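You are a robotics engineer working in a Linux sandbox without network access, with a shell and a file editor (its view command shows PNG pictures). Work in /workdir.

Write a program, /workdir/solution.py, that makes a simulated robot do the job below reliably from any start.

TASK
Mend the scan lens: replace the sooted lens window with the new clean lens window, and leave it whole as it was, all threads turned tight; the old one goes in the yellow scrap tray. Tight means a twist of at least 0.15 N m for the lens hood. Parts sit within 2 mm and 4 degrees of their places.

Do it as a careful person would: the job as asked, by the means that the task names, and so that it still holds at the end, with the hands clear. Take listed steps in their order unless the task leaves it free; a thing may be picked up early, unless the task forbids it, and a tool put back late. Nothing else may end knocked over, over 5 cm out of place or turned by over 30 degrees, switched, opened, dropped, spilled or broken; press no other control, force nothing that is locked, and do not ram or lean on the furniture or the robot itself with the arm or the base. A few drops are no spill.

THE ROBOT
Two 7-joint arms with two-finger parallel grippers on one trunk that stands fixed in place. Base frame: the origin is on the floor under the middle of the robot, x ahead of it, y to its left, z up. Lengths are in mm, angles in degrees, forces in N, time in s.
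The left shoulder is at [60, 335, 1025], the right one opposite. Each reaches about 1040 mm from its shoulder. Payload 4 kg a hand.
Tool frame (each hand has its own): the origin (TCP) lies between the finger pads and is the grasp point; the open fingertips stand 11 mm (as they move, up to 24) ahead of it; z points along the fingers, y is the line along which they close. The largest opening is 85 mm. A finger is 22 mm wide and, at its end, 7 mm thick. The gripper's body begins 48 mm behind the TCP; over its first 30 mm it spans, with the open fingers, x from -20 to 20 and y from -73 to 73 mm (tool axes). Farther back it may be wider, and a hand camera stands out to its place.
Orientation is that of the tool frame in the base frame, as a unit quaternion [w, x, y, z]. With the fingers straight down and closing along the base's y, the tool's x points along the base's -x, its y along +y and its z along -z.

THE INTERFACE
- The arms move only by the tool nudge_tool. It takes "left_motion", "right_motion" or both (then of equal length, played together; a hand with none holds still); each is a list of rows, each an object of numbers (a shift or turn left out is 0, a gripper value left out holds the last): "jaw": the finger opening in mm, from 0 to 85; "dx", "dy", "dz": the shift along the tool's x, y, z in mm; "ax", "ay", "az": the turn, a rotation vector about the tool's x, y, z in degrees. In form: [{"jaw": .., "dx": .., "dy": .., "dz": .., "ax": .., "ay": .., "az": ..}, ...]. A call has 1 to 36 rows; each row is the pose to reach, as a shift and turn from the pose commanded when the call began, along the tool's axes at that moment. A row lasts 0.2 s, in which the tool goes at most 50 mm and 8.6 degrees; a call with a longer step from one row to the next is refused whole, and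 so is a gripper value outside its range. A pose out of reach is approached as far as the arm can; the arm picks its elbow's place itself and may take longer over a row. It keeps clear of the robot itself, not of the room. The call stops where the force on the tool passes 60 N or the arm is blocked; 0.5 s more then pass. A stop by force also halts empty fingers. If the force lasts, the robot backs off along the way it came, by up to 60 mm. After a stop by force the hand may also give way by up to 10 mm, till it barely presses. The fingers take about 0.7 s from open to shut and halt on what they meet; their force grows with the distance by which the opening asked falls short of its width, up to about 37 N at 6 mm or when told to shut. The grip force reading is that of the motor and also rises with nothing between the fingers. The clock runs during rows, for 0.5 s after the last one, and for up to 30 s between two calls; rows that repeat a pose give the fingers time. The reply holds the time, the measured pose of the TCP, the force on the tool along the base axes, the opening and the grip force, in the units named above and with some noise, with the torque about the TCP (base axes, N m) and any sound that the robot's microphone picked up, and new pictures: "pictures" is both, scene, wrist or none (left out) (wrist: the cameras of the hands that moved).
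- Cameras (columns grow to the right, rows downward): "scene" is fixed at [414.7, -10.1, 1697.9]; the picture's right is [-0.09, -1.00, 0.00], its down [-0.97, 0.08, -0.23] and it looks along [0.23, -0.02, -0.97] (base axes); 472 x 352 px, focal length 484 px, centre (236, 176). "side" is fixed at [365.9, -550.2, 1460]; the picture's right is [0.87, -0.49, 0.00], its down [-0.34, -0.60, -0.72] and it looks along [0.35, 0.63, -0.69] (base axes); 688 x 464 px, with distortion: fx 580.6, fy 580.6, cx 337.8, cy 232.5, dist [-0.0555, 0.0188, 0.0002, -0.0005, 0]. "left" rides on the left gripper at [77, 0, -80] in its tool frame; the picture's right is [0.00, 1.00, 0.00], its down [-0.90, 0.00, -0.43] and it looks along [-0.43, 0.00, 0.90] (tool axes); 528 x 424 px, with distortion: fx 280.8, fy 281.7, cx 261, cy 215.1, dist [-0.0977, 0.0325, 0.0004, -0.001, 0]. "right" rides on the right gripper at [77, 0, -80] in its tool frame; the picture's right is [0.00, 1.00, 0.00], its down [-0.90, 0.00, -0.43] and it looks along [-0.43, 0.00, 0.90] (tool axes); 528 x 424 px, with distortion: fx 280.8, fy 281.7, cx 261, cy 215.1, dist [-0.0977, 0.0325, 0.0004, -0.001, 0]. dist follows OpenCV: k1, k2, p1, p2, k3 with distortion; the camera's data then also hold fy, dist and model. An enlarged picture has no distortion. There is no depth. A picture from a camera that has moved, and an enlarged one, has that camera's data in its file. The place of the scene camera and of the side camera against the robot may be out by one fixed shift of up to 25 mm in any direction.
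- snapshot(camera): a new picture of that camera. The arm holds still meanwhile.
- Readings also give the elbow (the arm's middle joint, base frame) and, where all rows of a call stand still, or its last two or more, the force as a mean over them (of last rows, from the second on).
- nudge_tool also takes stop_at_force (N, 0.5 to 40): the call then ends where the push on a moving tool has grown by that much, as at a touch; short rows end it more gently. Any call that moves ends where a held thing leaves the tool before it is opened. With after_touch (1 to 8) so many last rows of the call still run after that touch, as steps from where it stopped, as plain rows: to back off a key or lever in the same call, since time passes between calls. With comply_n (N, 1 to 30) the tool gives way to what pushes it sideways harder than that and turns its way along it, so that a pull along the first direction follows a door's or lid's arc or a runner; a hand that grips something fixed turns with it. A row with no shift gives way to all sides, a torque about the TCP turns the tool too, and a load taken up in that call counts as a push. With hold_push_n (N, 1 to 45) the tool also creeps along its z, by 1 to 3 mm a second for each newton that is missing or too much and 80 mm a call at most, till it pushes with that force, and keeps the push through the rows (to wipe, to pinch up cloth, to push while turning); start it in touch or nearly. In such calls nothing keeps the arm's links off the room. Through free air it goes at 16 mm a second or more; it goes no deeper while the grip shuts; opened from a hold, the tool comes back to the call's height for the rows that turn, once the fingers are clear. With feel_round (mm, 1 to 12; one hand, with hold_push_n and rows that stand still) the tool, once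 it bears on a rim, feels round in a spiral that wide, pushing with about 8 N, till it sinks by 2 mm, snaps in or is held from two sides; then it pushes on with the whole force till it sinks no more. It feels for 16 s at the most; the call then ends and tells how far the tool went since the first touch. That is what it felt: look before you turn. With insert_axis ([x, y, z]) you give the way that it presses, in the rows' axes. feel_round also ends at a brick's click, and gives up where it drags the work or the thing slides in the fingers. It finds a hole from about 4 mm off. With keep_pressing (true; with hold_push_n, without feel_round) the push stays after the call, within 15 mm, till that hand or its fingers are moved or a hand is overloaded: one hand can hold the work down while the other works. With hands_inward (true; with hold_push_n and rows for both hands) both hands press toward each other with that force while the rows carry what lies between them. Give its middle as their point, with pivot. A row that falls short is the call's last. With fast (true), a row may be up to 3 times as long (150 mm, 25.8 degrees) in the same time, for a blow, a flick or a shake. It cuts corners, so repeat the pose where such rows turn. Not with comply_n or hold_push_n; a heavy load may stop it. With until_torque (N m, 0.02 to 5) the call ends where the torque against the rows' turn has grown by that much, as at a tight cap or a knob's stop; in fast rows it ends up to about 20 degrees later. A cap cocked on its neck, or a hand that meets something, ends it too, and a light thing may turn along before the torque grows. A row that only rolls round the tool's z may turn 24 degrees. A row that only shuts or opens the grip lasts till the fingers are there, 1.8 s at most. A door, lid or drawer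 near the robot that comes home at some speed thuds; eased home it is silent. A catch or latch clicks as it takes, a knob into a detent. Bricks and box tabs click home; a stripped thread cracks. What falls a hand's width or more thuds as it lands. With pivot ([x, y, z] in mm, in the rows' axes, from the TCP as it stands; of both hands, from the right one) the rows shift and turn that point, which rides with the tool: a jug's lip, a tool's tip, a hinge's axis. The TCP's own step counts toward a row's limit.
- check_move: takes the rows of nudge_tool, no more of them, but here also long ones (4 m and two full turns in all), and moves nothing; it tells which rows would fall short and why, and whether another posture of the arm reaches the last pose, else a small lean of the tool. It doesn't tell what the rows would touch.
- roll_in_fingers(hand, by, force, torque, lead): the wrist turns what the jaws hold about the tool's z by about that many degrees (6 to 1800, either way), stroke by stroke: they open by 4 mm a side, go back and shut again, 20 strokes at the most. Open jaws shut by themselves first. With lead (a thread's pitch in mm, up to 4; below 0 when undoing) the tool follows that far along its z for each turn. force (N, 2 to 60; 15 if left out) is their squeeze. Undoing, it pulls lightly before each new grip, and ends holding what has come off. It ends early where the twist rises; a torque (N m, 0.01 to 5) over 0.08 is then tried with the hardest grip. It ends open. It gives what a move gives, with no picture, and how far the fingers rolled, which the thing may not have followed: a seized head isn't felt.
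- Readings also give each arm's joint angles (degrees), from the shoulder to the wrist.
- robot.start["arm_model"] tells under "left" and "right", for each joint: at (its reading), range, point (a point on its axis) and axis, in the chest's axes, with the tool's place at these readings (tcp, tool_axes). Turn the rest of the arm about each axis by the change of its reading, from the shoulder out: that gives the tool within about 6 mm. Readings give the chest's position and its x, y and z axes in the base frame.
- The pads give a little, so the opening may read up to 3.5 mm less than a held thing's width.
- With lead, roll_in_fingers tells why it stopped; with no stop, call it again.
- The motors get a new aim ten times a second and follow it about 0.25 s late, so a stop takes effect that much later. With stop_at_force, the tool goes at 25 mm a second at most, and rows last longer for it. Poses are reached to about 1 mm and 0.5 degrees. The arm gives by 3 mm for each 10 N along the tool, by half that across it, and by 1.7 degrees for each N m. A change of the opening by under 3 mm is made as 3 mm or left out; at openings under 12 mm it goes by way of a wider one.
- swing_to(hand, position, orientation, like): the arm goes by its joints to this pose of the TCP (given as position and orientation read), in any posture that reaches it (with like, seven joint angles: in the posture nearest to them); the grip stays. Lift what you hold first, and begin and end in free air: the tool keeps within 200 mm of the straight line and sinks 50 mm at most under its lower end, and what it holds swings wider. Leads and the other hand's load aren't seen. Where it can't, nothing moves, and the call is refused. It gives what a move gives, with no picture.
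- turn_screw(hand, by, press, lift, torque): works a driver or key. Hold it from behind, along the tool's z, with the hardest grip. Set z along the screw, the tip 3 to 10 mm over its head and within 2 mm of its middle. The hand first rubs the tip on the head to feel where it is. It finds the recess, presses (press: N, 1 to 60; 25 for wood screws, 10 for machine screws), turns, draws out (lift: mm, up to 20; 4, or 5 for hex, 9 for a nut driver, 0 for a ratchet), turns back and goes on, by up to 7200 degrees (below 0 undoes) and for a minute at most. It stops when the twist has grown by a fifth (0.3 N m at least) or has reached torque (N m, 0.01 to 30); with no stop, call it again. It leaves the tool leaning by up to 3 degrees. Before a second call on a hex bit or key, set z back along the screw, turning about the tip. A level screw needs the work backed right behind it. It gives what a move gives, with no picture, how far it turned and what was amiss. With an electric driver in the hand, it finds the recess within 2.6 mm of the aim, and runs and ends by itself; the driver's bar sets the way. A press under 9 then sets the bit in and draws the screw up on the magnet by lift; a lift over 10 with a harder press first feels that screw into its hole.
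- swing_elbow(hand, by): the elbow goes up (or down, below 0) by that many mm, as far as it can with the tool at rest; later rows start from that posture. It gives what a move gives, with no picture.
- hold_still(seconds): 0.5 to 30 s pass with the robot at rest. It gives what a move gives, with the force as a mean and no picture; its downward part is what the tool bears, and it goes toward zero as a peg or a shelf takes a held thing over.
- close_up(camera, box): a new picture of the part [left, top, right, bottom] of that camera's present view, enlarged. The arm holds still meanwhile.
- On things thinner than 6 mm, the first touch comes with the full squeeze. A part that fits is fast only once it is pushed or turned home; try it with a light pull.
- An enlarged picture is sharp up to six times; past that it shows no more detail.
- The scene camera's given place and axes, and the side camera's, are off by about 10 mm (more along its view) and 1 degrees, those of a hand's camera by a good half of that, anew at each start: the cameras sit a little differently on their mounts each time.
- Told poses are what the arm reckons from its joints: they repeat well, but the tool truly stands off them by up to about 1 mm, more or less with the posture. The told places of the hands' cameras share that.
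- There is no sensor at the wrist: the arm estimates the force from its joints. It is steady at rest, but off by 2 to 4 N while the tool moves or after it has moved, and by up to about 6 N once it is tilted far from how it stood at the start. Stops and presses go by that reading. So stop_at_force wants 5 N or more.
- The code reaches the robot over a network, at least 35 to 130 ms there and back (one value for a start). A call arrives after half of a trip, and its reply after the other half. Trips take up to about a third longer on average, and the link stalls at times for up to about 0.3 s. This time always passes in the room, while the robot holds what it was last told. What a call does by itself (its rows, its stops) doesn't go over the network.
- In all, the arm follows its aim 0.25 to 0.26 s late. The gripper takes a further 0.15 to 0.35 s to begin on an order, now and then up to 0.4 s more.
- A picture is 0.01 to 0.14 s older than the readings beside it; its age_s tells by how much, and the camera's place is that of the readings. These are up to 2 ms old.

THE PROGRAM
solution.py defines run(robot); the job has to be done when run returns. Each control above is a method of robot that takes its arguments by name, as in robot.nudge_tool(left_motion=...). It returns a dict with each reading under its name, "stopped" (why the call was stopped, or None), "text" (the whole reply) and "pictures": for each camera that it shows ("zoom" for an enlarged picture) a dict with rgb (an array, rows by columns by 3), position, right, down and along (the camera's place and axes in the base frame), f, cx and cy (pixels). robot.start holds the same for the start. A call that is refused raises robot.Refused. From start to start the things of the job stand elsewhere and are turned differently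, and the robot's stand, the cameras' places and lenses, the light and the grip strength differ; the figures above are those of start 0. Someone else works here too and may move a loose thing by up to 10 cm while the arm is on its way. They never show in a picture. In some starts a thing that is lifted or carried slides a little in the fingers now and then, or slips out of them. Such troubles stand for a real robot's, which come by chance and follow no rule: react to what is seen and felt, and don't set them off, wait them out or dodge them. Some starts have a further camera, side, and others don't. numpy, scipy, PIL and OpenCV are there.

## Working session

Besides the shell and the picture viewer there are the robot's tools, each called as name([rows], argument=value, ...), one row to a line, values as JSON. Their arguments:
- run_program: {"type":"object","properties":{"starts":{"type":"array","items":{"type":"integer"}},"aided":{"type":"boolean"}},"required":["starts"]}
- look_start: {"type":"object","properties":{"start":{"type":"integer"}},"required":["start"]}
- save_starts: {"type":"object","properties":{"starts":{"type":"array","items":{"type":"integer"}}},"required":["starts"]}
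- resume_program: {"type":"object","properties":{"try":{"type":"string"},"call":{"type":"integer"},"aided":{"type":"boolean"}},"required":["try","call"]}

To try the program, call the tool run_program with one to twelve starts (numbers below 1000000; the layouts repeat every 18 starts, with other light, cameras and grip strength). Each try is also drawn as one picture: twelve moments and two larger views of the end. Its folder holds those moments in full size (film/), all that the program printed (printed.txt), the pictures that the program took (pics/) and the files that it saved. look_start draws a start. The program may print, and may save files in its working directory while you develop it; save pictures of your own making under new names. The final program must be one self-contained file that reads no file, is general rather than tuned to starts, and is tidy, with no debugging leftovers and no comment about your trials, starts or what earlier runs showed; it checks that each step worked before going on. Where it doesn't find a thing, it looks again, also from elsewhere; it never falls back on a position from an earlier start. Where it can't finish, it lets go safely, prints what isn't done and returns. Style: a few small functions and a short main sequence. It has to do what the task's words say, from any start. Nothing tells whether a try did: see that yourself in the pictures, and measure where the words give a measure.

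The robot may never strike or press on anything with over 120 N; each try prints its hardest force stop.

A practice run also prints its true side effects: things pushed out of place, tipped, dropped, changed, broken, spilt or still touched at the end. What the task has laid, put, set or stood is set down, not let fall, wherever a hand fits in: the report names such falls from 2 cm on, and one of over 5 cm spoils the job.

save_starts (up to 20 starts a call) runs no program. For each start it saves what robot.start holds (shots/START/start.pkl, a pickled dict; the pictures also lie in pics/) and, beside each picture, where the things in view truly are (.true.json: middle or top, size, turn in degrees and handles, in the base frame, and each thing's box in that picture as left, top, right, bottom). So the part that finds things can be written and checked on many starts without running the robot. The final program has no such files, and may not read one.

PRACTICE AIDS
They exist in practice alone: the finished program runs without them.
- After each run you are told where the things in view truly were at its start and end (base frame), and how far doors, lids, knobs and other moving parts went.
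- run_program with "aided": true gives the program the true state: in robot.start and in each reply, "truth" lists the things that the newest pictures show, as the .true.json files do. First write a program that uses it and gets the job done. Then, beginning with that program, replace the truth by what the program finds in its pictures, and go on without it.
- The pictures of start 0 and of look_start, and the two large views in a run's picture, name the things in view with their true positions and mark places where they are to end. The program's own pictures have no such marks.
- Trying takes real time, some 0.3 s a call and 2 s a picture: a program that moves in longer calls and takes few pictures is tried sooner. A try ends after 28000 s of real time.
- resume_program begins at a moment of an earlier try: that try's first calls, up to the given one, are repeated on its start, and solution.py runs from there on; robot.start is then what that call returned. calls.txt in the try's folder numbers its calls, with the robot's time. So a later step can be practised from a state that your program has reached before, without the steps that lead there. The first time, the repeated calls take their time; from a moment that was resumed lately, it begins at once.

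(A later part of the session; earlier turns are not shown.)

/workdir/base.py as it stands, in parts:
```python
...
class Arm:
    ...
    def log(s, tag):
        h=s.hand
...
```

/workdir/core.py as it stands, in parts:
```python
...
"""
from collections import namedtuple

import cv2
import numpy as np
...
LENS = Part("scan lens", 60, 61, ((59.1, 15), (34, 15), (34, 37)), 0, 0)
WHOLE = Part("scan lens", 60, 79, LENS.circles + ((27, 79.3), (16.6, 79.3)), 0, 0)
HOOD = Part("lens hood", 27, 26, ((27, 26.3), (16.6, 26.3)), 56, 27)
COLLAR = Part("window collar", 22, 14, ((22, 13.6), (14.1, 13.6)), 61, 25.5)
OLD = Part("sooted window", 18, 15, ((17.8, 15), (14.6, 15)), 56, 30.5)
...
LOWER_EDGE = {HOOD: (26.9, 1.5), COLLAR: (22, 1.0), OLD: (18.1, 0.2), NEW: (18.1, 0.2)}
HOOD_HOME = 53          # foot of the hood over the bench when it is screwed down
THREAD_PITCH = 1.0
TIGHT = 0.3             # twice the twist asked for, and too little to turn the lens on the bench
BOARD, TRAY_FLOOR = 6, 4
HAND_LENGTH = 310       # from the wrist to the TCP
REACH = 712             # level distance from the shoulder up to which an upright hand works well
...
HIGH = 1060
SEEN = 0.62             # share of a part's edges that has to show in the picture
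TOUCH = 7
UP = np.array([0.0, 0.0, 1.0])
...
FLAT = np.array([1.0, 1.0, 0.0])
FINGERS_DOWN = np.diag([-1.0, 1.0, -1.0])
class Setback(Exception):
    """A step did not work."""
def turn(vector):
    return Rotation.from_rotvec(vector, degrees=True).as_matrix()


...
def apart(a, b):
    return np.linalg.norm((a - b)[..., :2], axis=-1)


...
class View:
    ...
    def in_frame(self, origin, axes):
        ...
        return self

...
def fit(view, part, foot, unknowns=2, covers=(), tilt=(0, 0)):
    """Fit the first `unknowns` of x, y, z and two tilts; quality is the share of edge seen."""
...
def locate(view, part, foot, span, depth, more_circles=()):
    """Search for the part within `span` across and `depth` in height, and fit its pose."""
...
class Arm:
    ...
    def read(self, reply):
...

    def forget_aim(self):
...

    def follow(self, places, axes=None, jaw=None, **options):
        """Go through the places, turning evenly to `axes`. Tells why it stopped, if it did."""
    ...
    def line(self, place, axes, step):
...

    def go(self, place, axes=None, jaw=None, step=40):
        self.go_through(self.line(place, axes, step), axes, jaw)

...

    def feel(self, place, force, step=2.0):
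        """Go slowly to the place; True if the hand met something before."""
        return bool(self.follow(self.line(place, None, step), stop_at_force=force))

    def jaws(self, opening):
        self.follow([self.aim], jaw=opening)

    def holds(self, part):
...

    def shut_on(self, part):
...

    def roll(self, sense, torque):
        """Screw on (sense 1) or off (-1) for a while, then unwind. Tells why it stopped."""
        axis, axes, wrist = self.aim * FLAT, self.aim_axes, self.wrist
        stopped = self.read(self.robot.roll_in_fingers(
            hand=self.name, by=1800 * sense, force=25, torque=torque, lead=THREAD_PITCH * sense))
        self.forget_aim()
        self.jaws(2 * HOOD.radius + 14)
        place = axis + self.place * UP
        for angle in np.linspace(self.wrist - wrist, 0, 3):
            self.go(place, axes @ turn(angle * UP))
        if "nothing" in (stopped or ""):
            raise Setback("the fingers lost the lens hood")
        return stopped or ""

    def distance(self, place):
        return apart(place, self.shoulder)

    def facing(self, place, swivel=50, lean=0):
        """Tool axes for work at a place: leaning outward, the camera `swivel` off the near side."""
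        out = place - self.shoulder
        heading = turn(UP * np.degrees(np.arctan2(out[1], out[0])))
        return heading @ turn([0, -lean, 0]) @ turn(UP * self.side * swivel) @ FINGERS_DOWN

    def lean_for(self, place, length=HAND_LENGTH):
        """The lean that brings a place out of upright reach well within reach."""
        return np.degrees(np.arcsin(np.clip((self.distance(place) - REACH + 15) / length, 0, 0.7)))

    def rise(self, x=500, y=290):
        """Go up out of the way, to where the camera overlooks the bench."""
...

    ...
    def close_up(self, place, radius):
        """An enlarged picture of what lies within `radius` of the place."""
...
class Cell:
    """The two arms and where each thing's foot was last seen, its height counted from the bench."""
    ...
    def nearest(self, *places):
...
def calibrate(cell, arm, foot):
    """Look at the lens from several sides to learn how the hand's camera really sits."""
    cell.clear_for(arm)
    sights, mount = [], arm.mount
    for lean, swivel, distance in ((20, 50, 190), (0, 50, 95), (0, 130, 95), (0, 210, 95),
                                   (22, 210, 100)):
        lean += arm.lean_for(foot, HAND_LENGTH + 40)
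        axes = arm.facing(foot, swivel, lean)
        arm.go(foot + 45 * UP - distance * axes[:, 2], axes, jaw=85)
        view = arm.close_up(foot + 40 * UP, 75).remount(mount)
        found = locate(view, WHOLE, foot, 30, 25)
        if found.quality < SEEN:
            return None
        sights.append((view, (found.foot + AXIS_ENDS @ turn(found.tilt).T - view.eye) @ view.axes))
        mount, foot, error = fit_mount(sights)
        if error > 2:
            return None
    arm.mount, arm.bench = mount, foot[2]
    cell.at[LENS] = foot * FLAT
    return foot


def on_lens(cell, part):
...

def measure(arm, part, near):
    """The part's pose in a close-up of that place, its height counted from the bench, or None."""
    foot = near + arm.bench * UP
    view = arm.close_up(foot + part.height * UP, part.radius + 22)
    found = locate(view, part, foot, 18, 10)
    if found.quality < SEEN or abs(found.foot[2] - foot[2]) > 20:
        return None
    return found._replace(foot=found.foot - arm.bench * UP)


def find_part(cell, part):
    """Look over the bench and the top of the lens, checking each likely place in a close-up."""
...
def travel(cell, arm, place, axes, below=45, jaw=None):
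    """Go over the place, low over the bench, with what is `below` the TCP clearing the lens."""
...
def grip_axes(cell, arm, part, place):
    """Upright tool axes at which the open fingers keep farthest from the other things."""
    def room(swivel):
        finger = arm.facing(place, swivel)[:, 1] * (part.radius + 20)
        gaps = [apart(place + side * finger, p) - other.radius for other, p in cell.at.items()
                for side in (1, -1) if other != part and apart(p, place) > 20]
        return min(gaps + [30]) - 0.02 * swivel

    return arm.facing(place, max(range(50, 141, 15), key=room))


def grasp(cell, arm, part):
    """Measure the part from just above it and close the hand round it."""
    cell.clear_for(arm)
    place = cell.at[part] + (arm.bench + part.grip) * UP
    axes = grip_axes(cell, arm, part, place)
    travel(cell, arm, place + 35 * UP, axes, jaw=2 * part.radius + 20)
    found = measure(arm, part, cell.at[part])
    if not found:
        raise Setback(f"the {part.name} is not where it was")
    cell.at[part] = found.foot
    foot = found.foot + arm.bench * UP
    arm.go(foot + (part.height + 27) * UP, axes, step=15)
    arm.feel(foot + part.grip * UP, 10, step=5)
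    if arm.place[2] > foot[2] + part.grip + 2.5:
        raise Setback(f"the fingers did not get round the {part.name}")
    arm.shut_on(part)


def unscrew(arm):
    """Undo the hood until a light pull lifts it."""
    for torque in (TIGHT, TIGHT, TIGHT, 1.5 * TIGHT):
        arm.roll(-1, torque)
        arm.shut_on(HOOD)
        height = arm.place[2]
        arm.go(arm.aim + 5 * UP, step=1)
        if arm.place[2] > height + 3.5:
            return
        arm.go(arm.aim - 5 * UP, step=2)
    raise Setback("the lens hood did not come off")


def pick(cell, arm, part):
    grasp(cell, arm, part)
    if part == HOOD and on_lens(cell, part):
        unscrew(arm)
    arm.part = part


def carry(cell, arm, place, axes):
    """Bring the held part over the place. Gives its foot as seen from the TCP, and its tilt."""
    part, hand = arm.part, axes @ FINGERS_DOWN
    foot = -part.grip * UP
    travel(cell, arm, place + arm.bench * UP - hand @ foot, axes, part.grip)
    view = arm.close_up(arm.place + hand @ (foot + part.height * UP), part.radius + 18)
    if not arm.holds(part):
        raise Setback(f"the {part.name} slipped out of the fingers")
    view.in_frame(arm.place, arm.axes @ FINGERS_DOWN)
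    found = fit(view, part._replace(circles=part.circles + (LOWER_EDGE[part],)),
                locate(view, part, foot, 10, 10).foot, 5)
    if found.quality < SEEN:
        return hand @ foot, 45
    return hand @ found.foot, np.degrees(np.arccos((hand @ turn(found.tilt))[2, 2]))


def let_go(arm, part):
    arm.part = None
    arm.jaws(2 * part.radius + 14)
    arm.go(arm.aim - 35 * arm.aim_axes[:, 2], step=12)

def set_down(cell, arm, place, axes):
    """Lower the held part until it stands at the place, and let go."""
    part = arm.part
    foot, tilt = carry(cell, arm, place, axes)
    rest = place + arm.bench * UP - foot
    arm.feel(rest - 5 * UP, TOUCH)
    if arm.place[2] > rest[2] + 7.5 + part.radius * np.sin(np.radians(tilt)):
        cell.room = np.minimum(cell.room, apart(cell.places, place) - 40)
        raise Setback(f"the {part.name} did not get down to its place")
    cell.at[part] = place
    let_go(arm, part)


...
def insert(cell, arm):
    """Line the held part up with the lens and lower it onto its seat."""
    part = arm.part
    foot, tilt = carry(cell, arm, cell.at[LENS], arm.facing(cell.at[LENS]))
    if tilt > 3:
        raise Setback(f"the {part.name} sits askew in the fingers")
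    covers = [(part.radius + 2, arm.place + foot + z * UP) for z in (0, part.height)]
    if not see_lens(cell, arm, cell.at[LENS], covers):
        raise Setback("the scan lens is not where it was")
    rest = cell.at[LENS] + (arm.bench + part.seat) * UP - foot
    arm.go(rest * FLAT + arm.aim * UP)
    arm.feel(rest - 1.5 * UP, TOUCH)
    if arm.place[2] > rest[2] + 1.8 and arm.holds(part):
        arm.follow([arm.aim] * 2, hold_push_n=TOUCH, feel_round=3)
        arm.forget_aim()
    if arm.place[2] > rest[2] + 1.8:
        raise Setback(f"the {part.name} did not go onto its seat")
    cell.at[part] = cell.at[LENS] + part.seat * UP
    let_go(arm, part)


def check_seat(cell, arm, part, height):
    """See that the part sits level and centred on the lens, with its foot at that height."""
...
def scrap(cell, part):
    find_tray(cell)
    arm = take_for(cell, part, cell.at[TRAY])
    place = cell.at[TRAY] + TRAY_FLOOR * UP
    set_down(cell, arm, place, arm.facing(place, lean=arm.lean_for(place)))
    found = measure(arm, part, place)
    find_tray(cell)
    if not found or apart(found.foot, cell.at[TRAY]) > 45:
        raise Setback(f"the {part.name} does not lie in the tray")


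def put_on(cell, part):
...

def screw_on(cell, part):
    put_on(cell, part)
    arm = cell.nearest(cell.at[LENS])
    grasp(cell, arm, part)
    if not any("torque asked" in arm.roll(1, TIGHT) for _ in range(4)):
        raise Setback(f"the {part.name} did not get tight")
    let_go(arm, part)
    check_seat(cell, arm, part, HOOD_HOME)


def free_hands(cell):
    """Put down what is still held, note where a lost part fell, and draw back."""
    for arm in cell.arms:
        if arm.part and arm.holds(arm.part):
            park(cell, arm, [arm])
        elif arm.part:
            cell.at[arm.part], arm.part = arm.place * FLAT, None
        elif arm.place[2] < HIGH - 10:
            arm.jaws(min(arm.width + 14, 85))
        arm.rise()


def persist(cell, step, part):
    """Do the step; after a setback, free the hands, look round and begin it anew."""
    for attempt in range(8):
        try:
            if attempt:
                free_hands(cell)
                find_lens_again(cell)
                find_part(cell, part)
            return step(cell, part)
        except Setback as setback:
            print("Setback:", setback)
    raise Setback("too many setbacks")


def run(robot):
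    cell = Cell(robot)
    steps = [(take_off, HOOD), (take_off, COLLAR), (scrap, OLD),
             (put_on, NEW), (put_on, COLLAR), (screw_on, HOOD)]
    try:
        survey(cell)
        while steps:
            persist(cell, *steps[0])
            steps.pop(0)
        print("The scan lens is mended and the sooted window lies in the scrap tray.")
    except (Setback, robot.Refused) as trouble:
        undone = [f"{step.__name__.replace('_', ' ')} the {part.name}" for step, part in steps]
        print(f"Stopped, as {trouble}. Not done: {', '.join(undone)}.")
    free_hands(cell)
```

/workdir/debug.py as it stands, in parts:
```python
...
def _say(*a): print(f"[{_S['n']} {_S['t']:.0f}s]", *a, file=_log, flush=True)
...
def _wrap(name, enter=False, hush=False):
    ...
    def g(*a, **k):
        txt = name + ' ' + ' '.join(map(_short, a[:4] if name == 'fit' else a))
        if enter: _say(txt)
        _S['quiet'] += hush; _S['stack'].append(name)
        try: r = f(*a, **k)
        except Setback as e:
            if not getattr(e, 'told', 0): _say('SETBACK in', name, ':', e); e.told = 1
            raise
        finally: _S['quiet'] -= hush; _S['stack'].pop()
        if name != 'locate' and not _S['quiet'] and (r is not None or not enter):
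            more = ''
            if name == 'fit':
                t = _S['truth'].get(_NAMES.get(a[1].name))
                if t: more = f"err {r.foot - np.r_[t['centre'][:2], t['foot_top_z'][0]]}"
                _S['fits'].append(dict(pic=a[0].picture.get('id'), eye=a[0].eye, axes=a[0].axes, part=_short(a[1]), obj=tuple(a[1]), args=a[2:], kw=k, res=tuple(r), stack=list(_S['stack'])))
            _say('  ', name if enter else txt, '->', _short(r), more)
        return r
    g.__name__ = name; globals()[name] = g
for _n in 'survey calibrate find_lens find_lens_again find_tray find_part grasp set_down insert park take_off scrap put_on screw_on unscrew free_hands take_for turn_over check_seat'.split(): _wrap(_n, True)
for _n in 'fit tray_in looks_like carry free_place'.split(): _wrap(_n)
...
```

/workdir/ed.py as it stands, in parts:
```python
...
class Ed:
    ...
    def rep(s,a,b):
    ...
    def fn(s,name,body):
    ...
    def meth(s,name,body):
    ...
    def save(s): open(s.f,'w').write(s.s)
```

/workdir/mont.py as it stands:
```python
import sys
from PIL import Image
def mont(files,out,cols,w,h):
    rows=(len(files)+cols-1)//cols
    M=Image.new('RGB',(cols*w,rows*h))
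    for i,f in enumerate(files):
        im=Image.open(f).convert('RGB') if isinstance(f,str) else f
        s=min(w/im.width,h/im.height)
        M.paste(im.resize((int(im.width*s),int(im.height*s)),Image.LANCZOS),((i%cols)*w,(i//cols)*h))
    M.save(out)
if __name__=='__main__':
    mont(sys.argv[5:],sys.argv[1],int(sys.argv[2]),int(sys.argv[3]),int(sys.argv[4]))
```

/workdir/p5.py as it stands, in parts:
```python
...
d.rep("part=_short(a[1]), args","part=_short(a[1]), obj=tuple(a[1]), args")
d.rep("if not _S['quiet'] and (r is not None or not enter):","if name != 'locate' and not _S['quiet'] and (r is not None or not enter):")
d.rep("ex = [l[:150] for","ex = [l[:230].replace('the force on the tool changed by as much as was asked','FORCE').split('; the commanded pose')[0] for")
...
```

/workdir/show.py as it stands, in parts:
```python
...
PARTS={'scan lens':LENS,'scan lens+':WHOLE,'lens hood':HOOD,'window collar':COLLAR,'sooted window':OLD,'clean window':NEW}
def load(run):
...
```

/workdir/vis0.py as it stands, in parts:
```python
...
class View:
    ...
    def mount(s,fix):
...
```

```bash
cd /workdir && cat > /tmp/ed2.py <<'EOF'
import sys; sys.path.insert(0,'/workdir')
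from ed import Ed
e=Ed('core.py')
e.rep('((27, 79.3), (16.6, 79.3))','((27, 79.3), (16.6, 78.8))')
e.rep('((27, 26.3), (16.6, 26.3))','((27, 26.3), (16.6, 25.8))')
e.rep('from collections import namedtuple\n','from collections import namedtuple\nfrom contextlib import suppress\n')
e.meth('go','''
    def go(self, place, axes=None, jaw=None, step=40, slack=8):
        self.go_through(self.line(place, axes, step), axes, jaw, slack)
''')
e.meth('go_through','''
    def go_through(self, places, axes=None, jaw=None, slack=8):
        if self.follow(places, axes, jaw) or np.linalg.norm(self.place - places[-1]) > slack:
            raise Setback(f"the {self.name} arm did not get to its place")
''')
e.meth('feel','''
    def feel(self, place, force, step=2.0):
        """Go slowly toward the place until the hand meets something."""
        self.follow(self.line(place, None, step), stop_at_force=force)
''')
e.meth('roll','''
    def roll(self, sense, torque):
        """Screw on (sense 1) or off (-1) for a while, then unwind. Tells how far, and the stop."""
        axis, axes, wrist = self.aim * FLAT, self.aim_axes, self.wrist
        reply = self.robot.roll_in_fingers(hand=self.name, by=1800 * sense, force=25,
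                                           torque=torque, lead=THREAD_PITCH * sense)
        stopped = self.read(reply) or ""
        self.forget_aim()
        self.jaws(2 * HOOD.radius + 14)
        place = axis + self.place * UP
        for angle in np.linspace(self.wrist - wrist, 0, 3):
            self.go(place, axes @ turn(angle * UP))
        if "nothing" in stopped:
            raise Setback("the fingers lost the lens hood")
        return reply["fingers rolled"], stopped
''')
e.rep('arm.go(foot + 45 * UP - distance * axes[:, 2], axes, jaw=85)','arm.go(foot + 45 * UP - distance * axes[:, 2], axes, jaw=85, slack=40)')
e.rep('420, 6)','420, 10)')
e.fn('unscrew','''
def unscrew(arm):
    """Undo the hood until a light pull lifts it."""
    torque = TIGHT
    for _ in range(7):
        _, stopped = arm.roll(-1, torque)
        if not stopped:
            torque = TIGHT / 2
            continue
        arm.shut_on(HOOD)
        height = arm.place[2]
        arm.go(arm.aim + 5 * UP, step=1)
        if arm.place[2] > height + 2:
            return
        arm.go(arm.aim - 5 * UP, step=2)
        torque = min(1.3 * torque, 1.5 * TIGHT)
    raise Setback("the lens hood did not come off")


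def ease_in(arm, rest):
    """Lower the TCP to `rest`, feeling round if the part catches on a rim. True if it got there."""
    arm.feel(rest - 1.5 * UP, TOUCH)
    if arm.place[2] > rest[2] + 1.8 and arm.holds(arm.part):
        arm.follow([arm.aim] * 2, hold_push_n=TOUCH, feel_round=3)
        arm.forget_aim()
    return arm.place[2] <= rest[2] + 1.8


def lift_collar(cell, arm):
    """Draw the collar slowly up; if the window wedges in it and comes along, put it back."""
    seat = cell.at[COLLAR] * FLAT + (arm.bench + OLD.seat) * UP
    for _ in range(4):
        start = arm.place
        arm.go_through(np.linspace(start, start + 38 * UP, 36))
        found = fit(arm.close_up(seat + OLD.height * UP, 40), OLD, seat,
                    covers=[(COLLAR.radius + 1, arm.place - COLLAR.grip * UP)])
        if found.quality > SEEN and apart(found.foot, seat) < 2:
            return
        ease_in(arm, start)
''')
e.fn('pick','''
def pick(cell, arm, part):
    grasp(cell, arm, part)
    if part == HOOD and on_lens(cell, part):
        unscrew(arm)
    arm.part = part
    if part == COLLAR and on_lens(cell, part):
        lift_collar(cell, arm)
''')
e.fn('carry','''
def carry(cell, arm, place, axes):
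    """Bring the held part over the place. Gives its foot as seen from the TCP, and its tilt."""
    part, hand = arm.part, axes @ FINGERS_DOWN
    foot = -part.grip * UP
    travel(cell, arm, place + arm.bench * UP - hand @ foot, axes, part.grip)
    view = arm.close_up(arm.place + hand @ (foot + part.height * UP), part.radius + 18)
    if not arm.holds(part):
        raise Setback(f"the {part.name} slipped out of the fingers")
    view.in_frame(arm.place, arm.axes @ FINGERS_DOWN)
    found = locate(view, part, foot, 10, 10, (LOWER_EDGE[part],))
    if found.quality < SEEN or abs(found.foot[1]) > 3:
        return hand @ foot, 45
    # The fingers centre the part, so any offset toward one of them is the camera's error.
    arm.mount[0] -= found.foot[1]
    tilt = np.degrees(np.arccos(min((hand @ turn(found.tilt))[2, 2], 1)))
    return hand @ (found.foot * (1, 0, 1)), tilt
''')
e.rep('''        cell.room = np.minimum(cell.room, apart(cell.places, place) - 40)
''','''        if arm.holds(part):
            cell.room = np.minimum(cell.room, apart(cell.places, place) - 40)
''')
e.rep('''    arm.feel(rest - 1.5 * UP, TOUCH)
    if arm.place[2] > rest[2] + 1.8 and arm.holds(part):
        arm.follow([arm.aim] * 2, hold_push_n=TOUCH, feel_round=3)
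        arm.forget_aim()
    if arm.place[2] > rest[2] + 1.8:
''','''    if not ease_in(arm, rest):
''')
e.fn('screw_on','''
def screw_on(cell, part):
    put_on(cell, part)
    arm = cell.nearest(cell.at[LENS])
    grasp(cell, arm, part)
    turned, stopped = 0, ""
    while not stopped and turned < 3 * THREAD_TURN:
        rolled, stopped = arm.roll(1, TIGHT)
        turned += max(rolled, 90)
    if "torque" not in stopped or turned < 0.7 * THREAD_TURN:
        raise Setback(f"the {part.name} did not get tight at the end of its thread")
    let_go(arm, part)
    check_seat(cell, arm, part, HOOD_HOME)
''')
e.rep('THREAD_PITCH = 1.0\n','THREAD_PITCH, THREAD_TURN = 1.0, 1080\n')
e.rep('''def persist(cell''','''def withdraw(cell, troubles):
    """End with both hands empty and drawn back; what can't be parked is set down where it is."""
    with suppress(*troubles):
        free_hands(cell)
    for arm in cell.arms:
        with suppress(*troubles):
            if arm.part:
                arm.feel(arm.aim * FLAT + (arm.bench + arm.part.grip) * UP, TOUCH, step=4)
                let_go(arm, arm.part)
            arm.rise()


def persist(cell''')
e.rep('''    cell = Cell(robot)
''','''    cell, troubles = Cell(robot), (Setback, robot.Refused)
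''')
e.rep('except (Setback, robot.Refused) as trouble','except troubles as trouble')
e.rep('''.")
    free_hands(cell)
''','''.")
    withdraw(cell, troubles)
''')
e.save()
EOF
python3 /tmp/ed2.py && sed -i "s/turn_over check_seat/lift_collar ease_in withdraw check_seat/" debug.py && python3 - <<'EOF'
s=open('/workdir/debug.py').read()
s=s.replace("""a[:4] if name == 'fit' else a""","""a[:4] if name in ('fit','locate') else a""")
s=s.replace("if name != 'locate' and not _S['quiet']","if not _S['quiet']")
s=s.replace("            if name == 'fit':\n","            if name in ('fit','locate'):\n")
s=s.replace("""_say('  ', name if enter else txt,""","""_say('  ', name if enter or name == 'fit_mount' else txt,""")
open('/workdir/debug.py','w').write(s)
EOF
cat > t10.py <<'EOF'
from show import *
import glob, collections
from multiprocessing import Pool
NAMES = {'lens hood':'lens hood','window collar':'window collar','sooted window':'sooted lens window','clean window':'clean lens window'}
def job(r):
    cv2.setNumThreads(1)
    P,F=load(r); last={f['pic']:f for f in F}; out=[]
    for f in last.values():
        st=f['stack'][-1]
        if f['part'] not in NAMES or st=='carry': continue
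        part=PARTS[f['part']]; v=view(P,f); p=P[f['pic']]
        t=[t for t in p['truth'] if t['name']==NAMES[f['part']]]
        if t and np.linalg.norm(np.r_[t[0]['centre'][:2],t[0]['foot_top_z'][0]]-f['res'][0])<20: continue
        h,w=v.rgb.shape[:2]
        d=v.axes@np.array([(w/2-p['cx'])/p['f'],(h/2-p['cy'])/p['f'],1])
        z=743 if f['res'][0][2]<785 or f['res'][0][0]>800 else 740+part.seat
        foot=v.eye+d*(z+part.height-v.eye[2])/d[2]-part.height*UP
        x=locate(v,part,foot,18,10)
        out.append(f"{r} {f['pic']} {st} {part.name} {foot} old q {f['res'][2]:.2f} new {x.foot-foot} {x.tilt} {x.quality:.2f}")
    return out
if __name__=='__main__':
    with Pool(2) as pool: R=sum(pool.map(job,[r.split('/')[1] for r in sorted(glob.glob('runs/01[03]*/data.pkl'))]),[])
    print('\n'.join(R))
EOF
python3 t10.py; cat core.py debug.py > solution.py
```

```text
010_start0 43 spot_part clean window [689.69  -0.6  743.  ] old q 0.30 new [-1.18  0.91 -0.23] [1.77 4.61 0.  ] 0.57
010_start0 45 spot_part clean window [ 938.34 -172.26  743.  ] old q 0.27 new [ 244.53 -175.68 -202.06] [  0.28 -34.92   0.  ] 0.23
010_start0 47 spot_part clean window [840.   180.88 743.  ] old q 0.34 new [ 12.5    3.44 -14.45] [ 0.96 -3.02  0.  ] 0.43
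010_start0 49 spot_part clean window [ 994.68 -141.75  743.  ] old q 0.26 new [-16.74  12.54  11.82] [-4.83  5.17  0.  ] 0.57
010_start1 43 spot_part clean window [690.31 -59.52 743.  ] old q 0.28 new [-13.99  16.38  29.28] [3.93 3.86 0.  ] 0.59
010_start1 47 spot_part clean window [776.04 112.5  743.  ] old q 0.15 new [-3.42  4.05 -1.73] [0.39 7.06 0.  ] 0.34
010_start1 49 spot_part clean window [ 803.75 -160.23  743.  ] old q 0.29 new [-74.63  59.2   71.84] [ 4.69 -0.26  0.  ] 0.22
010_start1 52 spot_part clean window [ 605.78 -383.45  743.  ] old q 0.29 new [  6.88 -17.25 -22.28] [-17.94  10.11   0.  ] 0.67
010_start1 163 measure lens hood [ 570.09 -140.61  743.  ] old q 0.00 new [-41.06  32.82  83.02] [ 31.67 -21.7    0.  ] 0.00
010_start14 43 spot_part clean window [ 629.96 -156.27  743.  ] old q 0.35 new [  9.51 -23.46 -12.27] [3.88 2.08 0.  ] 0.64
010_start14 45 spot_part clean window [ 922.7 -167.8  743. ] old q 0.22 new [-0.25  2.23 -2.55] [3.02 1.08 0.  ] 0.42
010_start14 47 spot_part clean window [840.33  79.53 743.  ] old q 0.40 new [ 10.94  -0.52 -13.37] [-1.01 -2.12  0.  ] 0.47
010_start14 49 spot_part clean window [ 831.91 -117.29  743.  ] old q 0.13 new [-40.88  27.89  47.4 ] [-9.75  7.4   0.  ] 0.26
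010_start14 54 spot_part clean window [ 977.61 -164.08  743.  ] old q 0.31 new [-28.14   0.87  29.75] [-0.61  6.09  0.  ] 0.69
010_start14 56 spot_part clean window [ 866.83 -408.1   743.  ] old q 0.25 new [ 92.47 -60.16 -77.81] [-26.26 -36.19   0.  ] 0.62
010_start14 61 spot_part clean window [842.91  80.67 743.  ] old q 0.47 new [-4.98  0.81  0.81] [-0.03 -0.06  0.  ] 0.55
010_start14 63 spot_part clean window [643.36  59.08 743.  ] old q 0.12 new [ 0.41  1.6  -4.24] [0.22 3.22 0.  ] 0.33
010_start14 65 spot_part clean window [884.85 135.   743.  ] old q 0.21 new [-47.82   6.16  25.79] [0.36 4.34 0.  ] 0.39
010_start14 67 spot_part clean window [582.14 175.37 743.  ] old q 0.17 new [-19.78   5.27  66.95] [-15.15   4.59   0.  ] 0.23
010_start16 45 spot_part clean window [785.11 107.76 743.  ] old q 0.34 new [-20.41   4.27  27.17] [0.36 3.14 0.  ] 0.57
010_start16 47 spot_part clean window [988.81  78.32 743.  ] old q 0.28 new [ 21.29   3.24 -22.29] [0.93 0.2  0.  ] 0.52
010_start16 49 spot_part clean window [1010.56  -88.7   743.  ] old q 0.26 new [-24.09  10.11  23.1 ] [-9.84  5.12  0.  ] 0.56
010_start3 43 spot_part clean window [641.64 -37.45 743.  ] old q 0.37 new [-8.11 15.87 21.72] [5.96 5.99 0.  ] 0.65
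010_start3 45 spot_part clean window [ 942.84 -200.14  743.  ] old q 0.35 new [ 49.92 -48.12 -33.54] [-10.91  -1.82   0.  ] 0.50
010_start3 47 spot_part clean window [ 985.45 -131.18  743.  ] old q 0.37 new [ 33.16 -17.52 -22.56] [-8.29  5.03  0.  ] 0.53
010_start3 49 spot_part clean window [838.1 178.6 743. ] old q 0.40 new [ 19.59   6.48 -21.64] [-0.   -3.46  0.  ] 0.48
010_start4 43 spot_part clean window [685.09  72.54 743.  ] old q 0.41 new [ 1.61  4.18 -0.78] [3.53 3.83 0.  ] 0.59
010_start4 47 spot_part clean window [889.82 229.82 743.  ] old q 0.20 new [ 7.32 -0.37 -6.47] [-11.9   -6.99   0.  ] 0.39
010_start4 49 spot_part clean window [887.85 -94.76 743.  ] old q 0.16 new [-82.96  42.66  70.88] [ 3.98 10.52  0.  ] 0.27
010_start4 52 spot_part clean window [ 896.66 -233.59  743.  ] old q 0.27 new [ 41.    -9.74 -23.89] [-10.83 -30.6    0.  ] 0.78
010_start5 43 spot_part clean window [637.04 -43.53 743.  ] old q 0.32 new [ 5.68  0.74 -6.26] [3.92 1.53 0.  ] 0.64
010_start5 47 spot_part clean window [ 933.78 -160.18  743.  ] old q 0.31 new [ 22.01 -13.71 -15.15] [-7.31 -0.24  0.  ] 0.50
010_start5 49 spot_part clean window [837.54 228.6  743.  ] old q 0.40 new [ 3.37  4.51 -4.66] [-1.08 -0.25  0.  ] 0.56
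010_start5 52 spot_part clean window [ 851.45 -239.12  743.  ] old q 0.25 new [ 33.11  -9.08 -25.76] [-13.26 -26.9    0.  ] 0.77
010_start5 54 spot_part clean window [632.98  13.46 743.  ] old q 0.34 new [ 2.23 -7.69  4.29] [-10.98   0.12   0.  ] 0.62
010_start7 43 spot_part clean window [667.21  21.21 743.  ] old q 0.32 new [ 2.19 -0.07 -0.6 ] [1.01 4.66 0.  ] 0.60
010_start7 45 spot_part clean window [840.67 178.2  743.  ] old q 0.40 new [ 18.1    6.38 -21.05] [ 1.21 -4.23  0.  ] 0.48
010_start7 47 spot_part clean window [ 860.57 -167.12  743.  ] old q 0.19 new [-16.81  15.04  15.5 ] [ 3.27 -1.62  0.  ] 0.34
010_start7 49 spot_part clean window [ 995.72 -148.04  743.  ] old q 0.30 new [ 20.97 -12.06  -7.64] [-4.51  2.96  0.  ] 0.48
013_start0 43 find_part clean window [ 937.32 -172.53  743.  ] old q 0.39 new [ 188.14 -134.91 -155.49] [ 11.02 -25.08   0.  ] 0.21
013_start0 114 find_part window collar [ 951.51 -138.48  743.  ] old q 0.49 new [-21.66  -2.91  18.8 ] [2.   0.56 0.  ] 0.48
013_start0 126 grasp sooted window [659.06  22.03 796.  ] old q 0.49 new [-4.36  0.15 -3.3 ] [-0.73  1.33  0.  ] 0.60
013_start1 43 find_part clean window [ 491.   -125.82  743.  ] old q 0.20 new [-16.9   -2.7   10.37] [-0.97  3.91  0.  ] 0.17
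013_start2 45 find_part clean window [ 942.05 -198.53  743.  ] old q 0.40 new [ 31.62 -32.61 -21.27] [-10.34   0.41   0.  ] 0.48
013_start3 43 find_part clean window [ 944.42 -200.9   743.  ] old q 0.42 new [-16.43  -4.96  11.48] [-5.39  2.23  0.  ] 0.46
013_start3 219 find_part lens hood [ 931.04 -189.83  743.  ] old q 0.43 new [  4.86 -17.11  -0.61] [-5.    3.41  0.  ] 0.50
013_start3 221 find_part lens hood [901.62 -32.64 743.  ] old q 0.43 new [ 210.87  -86.51 -216.23] [22.63 38.04  0.  ] 0.63
013_start5 45 find_part clean window [ 933.08 -159.29  743.  ] old q 0.50 new [ 28.22 -17.63 -20.59] [-7.13 -0.42  0.  ] 0.50
013_start5 48 find_part clean window [ 853.45 -238.6   743.  ] old q 0.77 new [ 33.1   -9.87 -26.36] [-13.44 -28.64   0.  ] 0.80
013_start6 43 find_part clean window [ 948.32 -148.03  743.  ] old q 0.48 new [ 3.57 -4.37 -1.54] [-8.04  0.34  0.  ] 0.48
013_start6 46 find_part clean window [ 871.82 -233.02  743.  ] old q 0.48 new [ 25.74  -9.37 -16.69] [-20.99 -27.84   0.  ] 0.83
013_start7 43 find_part clean window [ 949.11 -189.61  743.  ] old q 0.43 new [ 290.98 -211.13 -241.01] [-10.17 -50.62   0.  ] 0.23
013_start8 287 find_part lens hood [695.11 -90.37 743.  ] old q 0.44 new [-24.05  31.15  52.7 ] [0.92 0.48 0.  ] 0.92
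013_start8 301 find_part lens hood [695.55 -90.54 743.  ] old q 0.46 new [-24.36  31.1   52.61] [0.88 0.54 0.  ] 0.90
013_start8 315 find_part lens hood [694.27 -90.2  743.  ] old q 0.45 new [-23.21  30.8   52.35] [0.92 0.48 0.  ] 0.92
013_start8 329 find_part lens hood [694.93 -90.14 743.  ] old q 0.45 new [-23.66  30.8   52.34] [0.91 0.46 0.  ] 0.90
013_start8 331 find_part lens hood [895.82 -91.96 743.  ] old q 0.39 new [ 510.36 -281.24 -486.57] [96.94 95.32  0.  ] 0.61
013_start8 345 find_part lens hood [695.26 -90.42 743.  ] old q 0.45 new [-24.28  31.06  52.64] [0.85 0.55 0.  ] 0.90
013_start8 347 find_part lens hood [898.94 -90.28 743.  ] old q 0.39 new [ 417.32 -250.73 -422.33] [ 24.49 104.48   0.  ] 0.63
013_start8 361 find_part lens hood [695.29 -91.6  743.  ] old q 0.45 new [-24.14  32.38  52.48] [0.77 0.68 0.  ] 0.88
013_start8 363 find_part lens hood [899.71 -90.53 743.  ] old q 0.38 new [ 232.46 -140.57 -237.49] [17.72 30.78  0.  ] 0.61
```

```bash
cd /workdir && cat > /tmp/ed3.py <<'EOF'
import sys; sys.path.insert(0,'/workdir')
from ed import Ed
e=Ed('core.py')
e.meth('lean_for','''
    def lean_for(self, place):
        """The lean that brings a place out of upright reach well within reach."""
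        excess = self.distance(place) - REACH
        return np.degrees(np.arcsin(min((excess + 15) / HAND_LENGTH, 0.7))) if excess > 0 else 0
''')
e.meth('facing','''
    def facing(self, place, swivel=50, lean=0):
        """Tool axes for work at a place: leaning outward, the camera `swivel` off the near side."""
        out = place - self.shoulder
        heading = turn(UP * np.degrees(np.arctan2(out[1], out[0])))
        leaning = turn([0, -lean - self.lean_for(place), 0])
        return heading @ leaning @ turn(UP * self.side * swivel) @ FINGERS_DOWN
''')
e.rep('''        lean += arm.lean_for(foot, HAND_LENGTH + 40)
''','')
e.rep('arm.facing(place, lean=arm.lean_for(place))','arm.facing(place)')
e.rep('"""Upright tool axes at which','"""Tool axes at which')
e.fn('measure','''
def measure(arm, part, near):
    """The part's pose in a close-up of that place, its height counted from the bench, or None."""
    foot = near + arm.bench * UP
    view = arm.close_up(foot + part.height * UP, part.radius + 22)
    found = locate(view, part, foot, 18, 10)
    # Any oval passes for a tilted part, so the more tilt, the more of its edge has to show.
    if found.quality < SEEN + np.linalg.norm(found.tilt) / 150 or abs(found.foot[2] - foot[2]) > 20:
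        return None
    return found._replace(foot=found.foot - arm.bench * UP)
''')
e.rep('SEEN = 0.62 ','SEEN = 0.66 ')
e.rep('''    foot = found.foot + arm.bench * UP
    arm.go(foot + (part.height + 27) * UP, axes, step=15)
    arm.feel(foot + part.grip * UP, 10, step=5)
    if arm.place[2] > foot[2] + part.grip + 2.5:
''','''    top = found.foot + arm.bench * UP + part.height * turn(found.tilt)[:, 2]
    place = top - (part.grip - part.height) * axes[:, 2]
    arm.go(top - 27 * axes[:, 2], axes, step=15)
    arm.feel(place, 10, step=5)
    if arm.place[2] > place[2] + 2.5:
''')
e.save()
EOF
python3 /tmp/ed3.py; grep -h "fit pic[0-9]* scan lens " runs/013_start{0,2,4,6,7,9,16}/log.txt | sed 's/.*\] \([0-9.]*\)) err.*/\1/' | sort -n | head -12 | tr '\n' ' '; echo;  grep -h "fit pic[0-9]* scan lens+" runs/01[03]_start*/log.txt | sed 's/.*\] \([0-9.]*\)) err.*/\1/' | sort -n | head -12 | tr '\n' ' '; cat core.py debug.py > solution.py; python3 -c "import core"
```

```text
0.83 0.83 0.83 0.83 0.83 0.83 0.84 0.85 0.85 0.86 0.86 0.87 
0.55 0.55 0.56 0.57 0.57 0.57 0.57 0.58 0.59 0.59 0.59 0.60 
```

```bash
cd /workdir && grep -h "fit pic[0-9]* scan lens+" runs/013_start*/log.txt | sed 's/.*\] \([0-9.]*\)) err.*/\1/' | sort -n | head -12 | tr '\n' ' '; cat > summ.py <<'EOF'
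import sys,glob,re
for d in sorted(glob.glob(f'runs/{sys.argv[1]}_start*'),key=lambda s:int(s.split('start')[1])):
    try: L=open(d+'/log.txt').read()
    except FileNotFoundError: continue
    ev=re.findall(r'\[(\d+) \d+s\] SETBACK in (\w+) : (.*)',L)
    print(d[5:],L.strip().split('\n')[-1],'| slips',L.count('left the tool'),'reach',L.count('out of reach'),'feel',L.count('feel_round'),'rolls',re.findall(r'rolled: (-?\d+)',L),'lift',len(re.findall(r'fit pic\d+ sooted',L)),[f'{a}:{b}:{c[4:]}' for a,b,c in ev])
EOF
```

```text
0.79 0.80 0.80 0.80 0.81 0.81 0.81 0.81 0.81 0.82 0.82 0.82 
```

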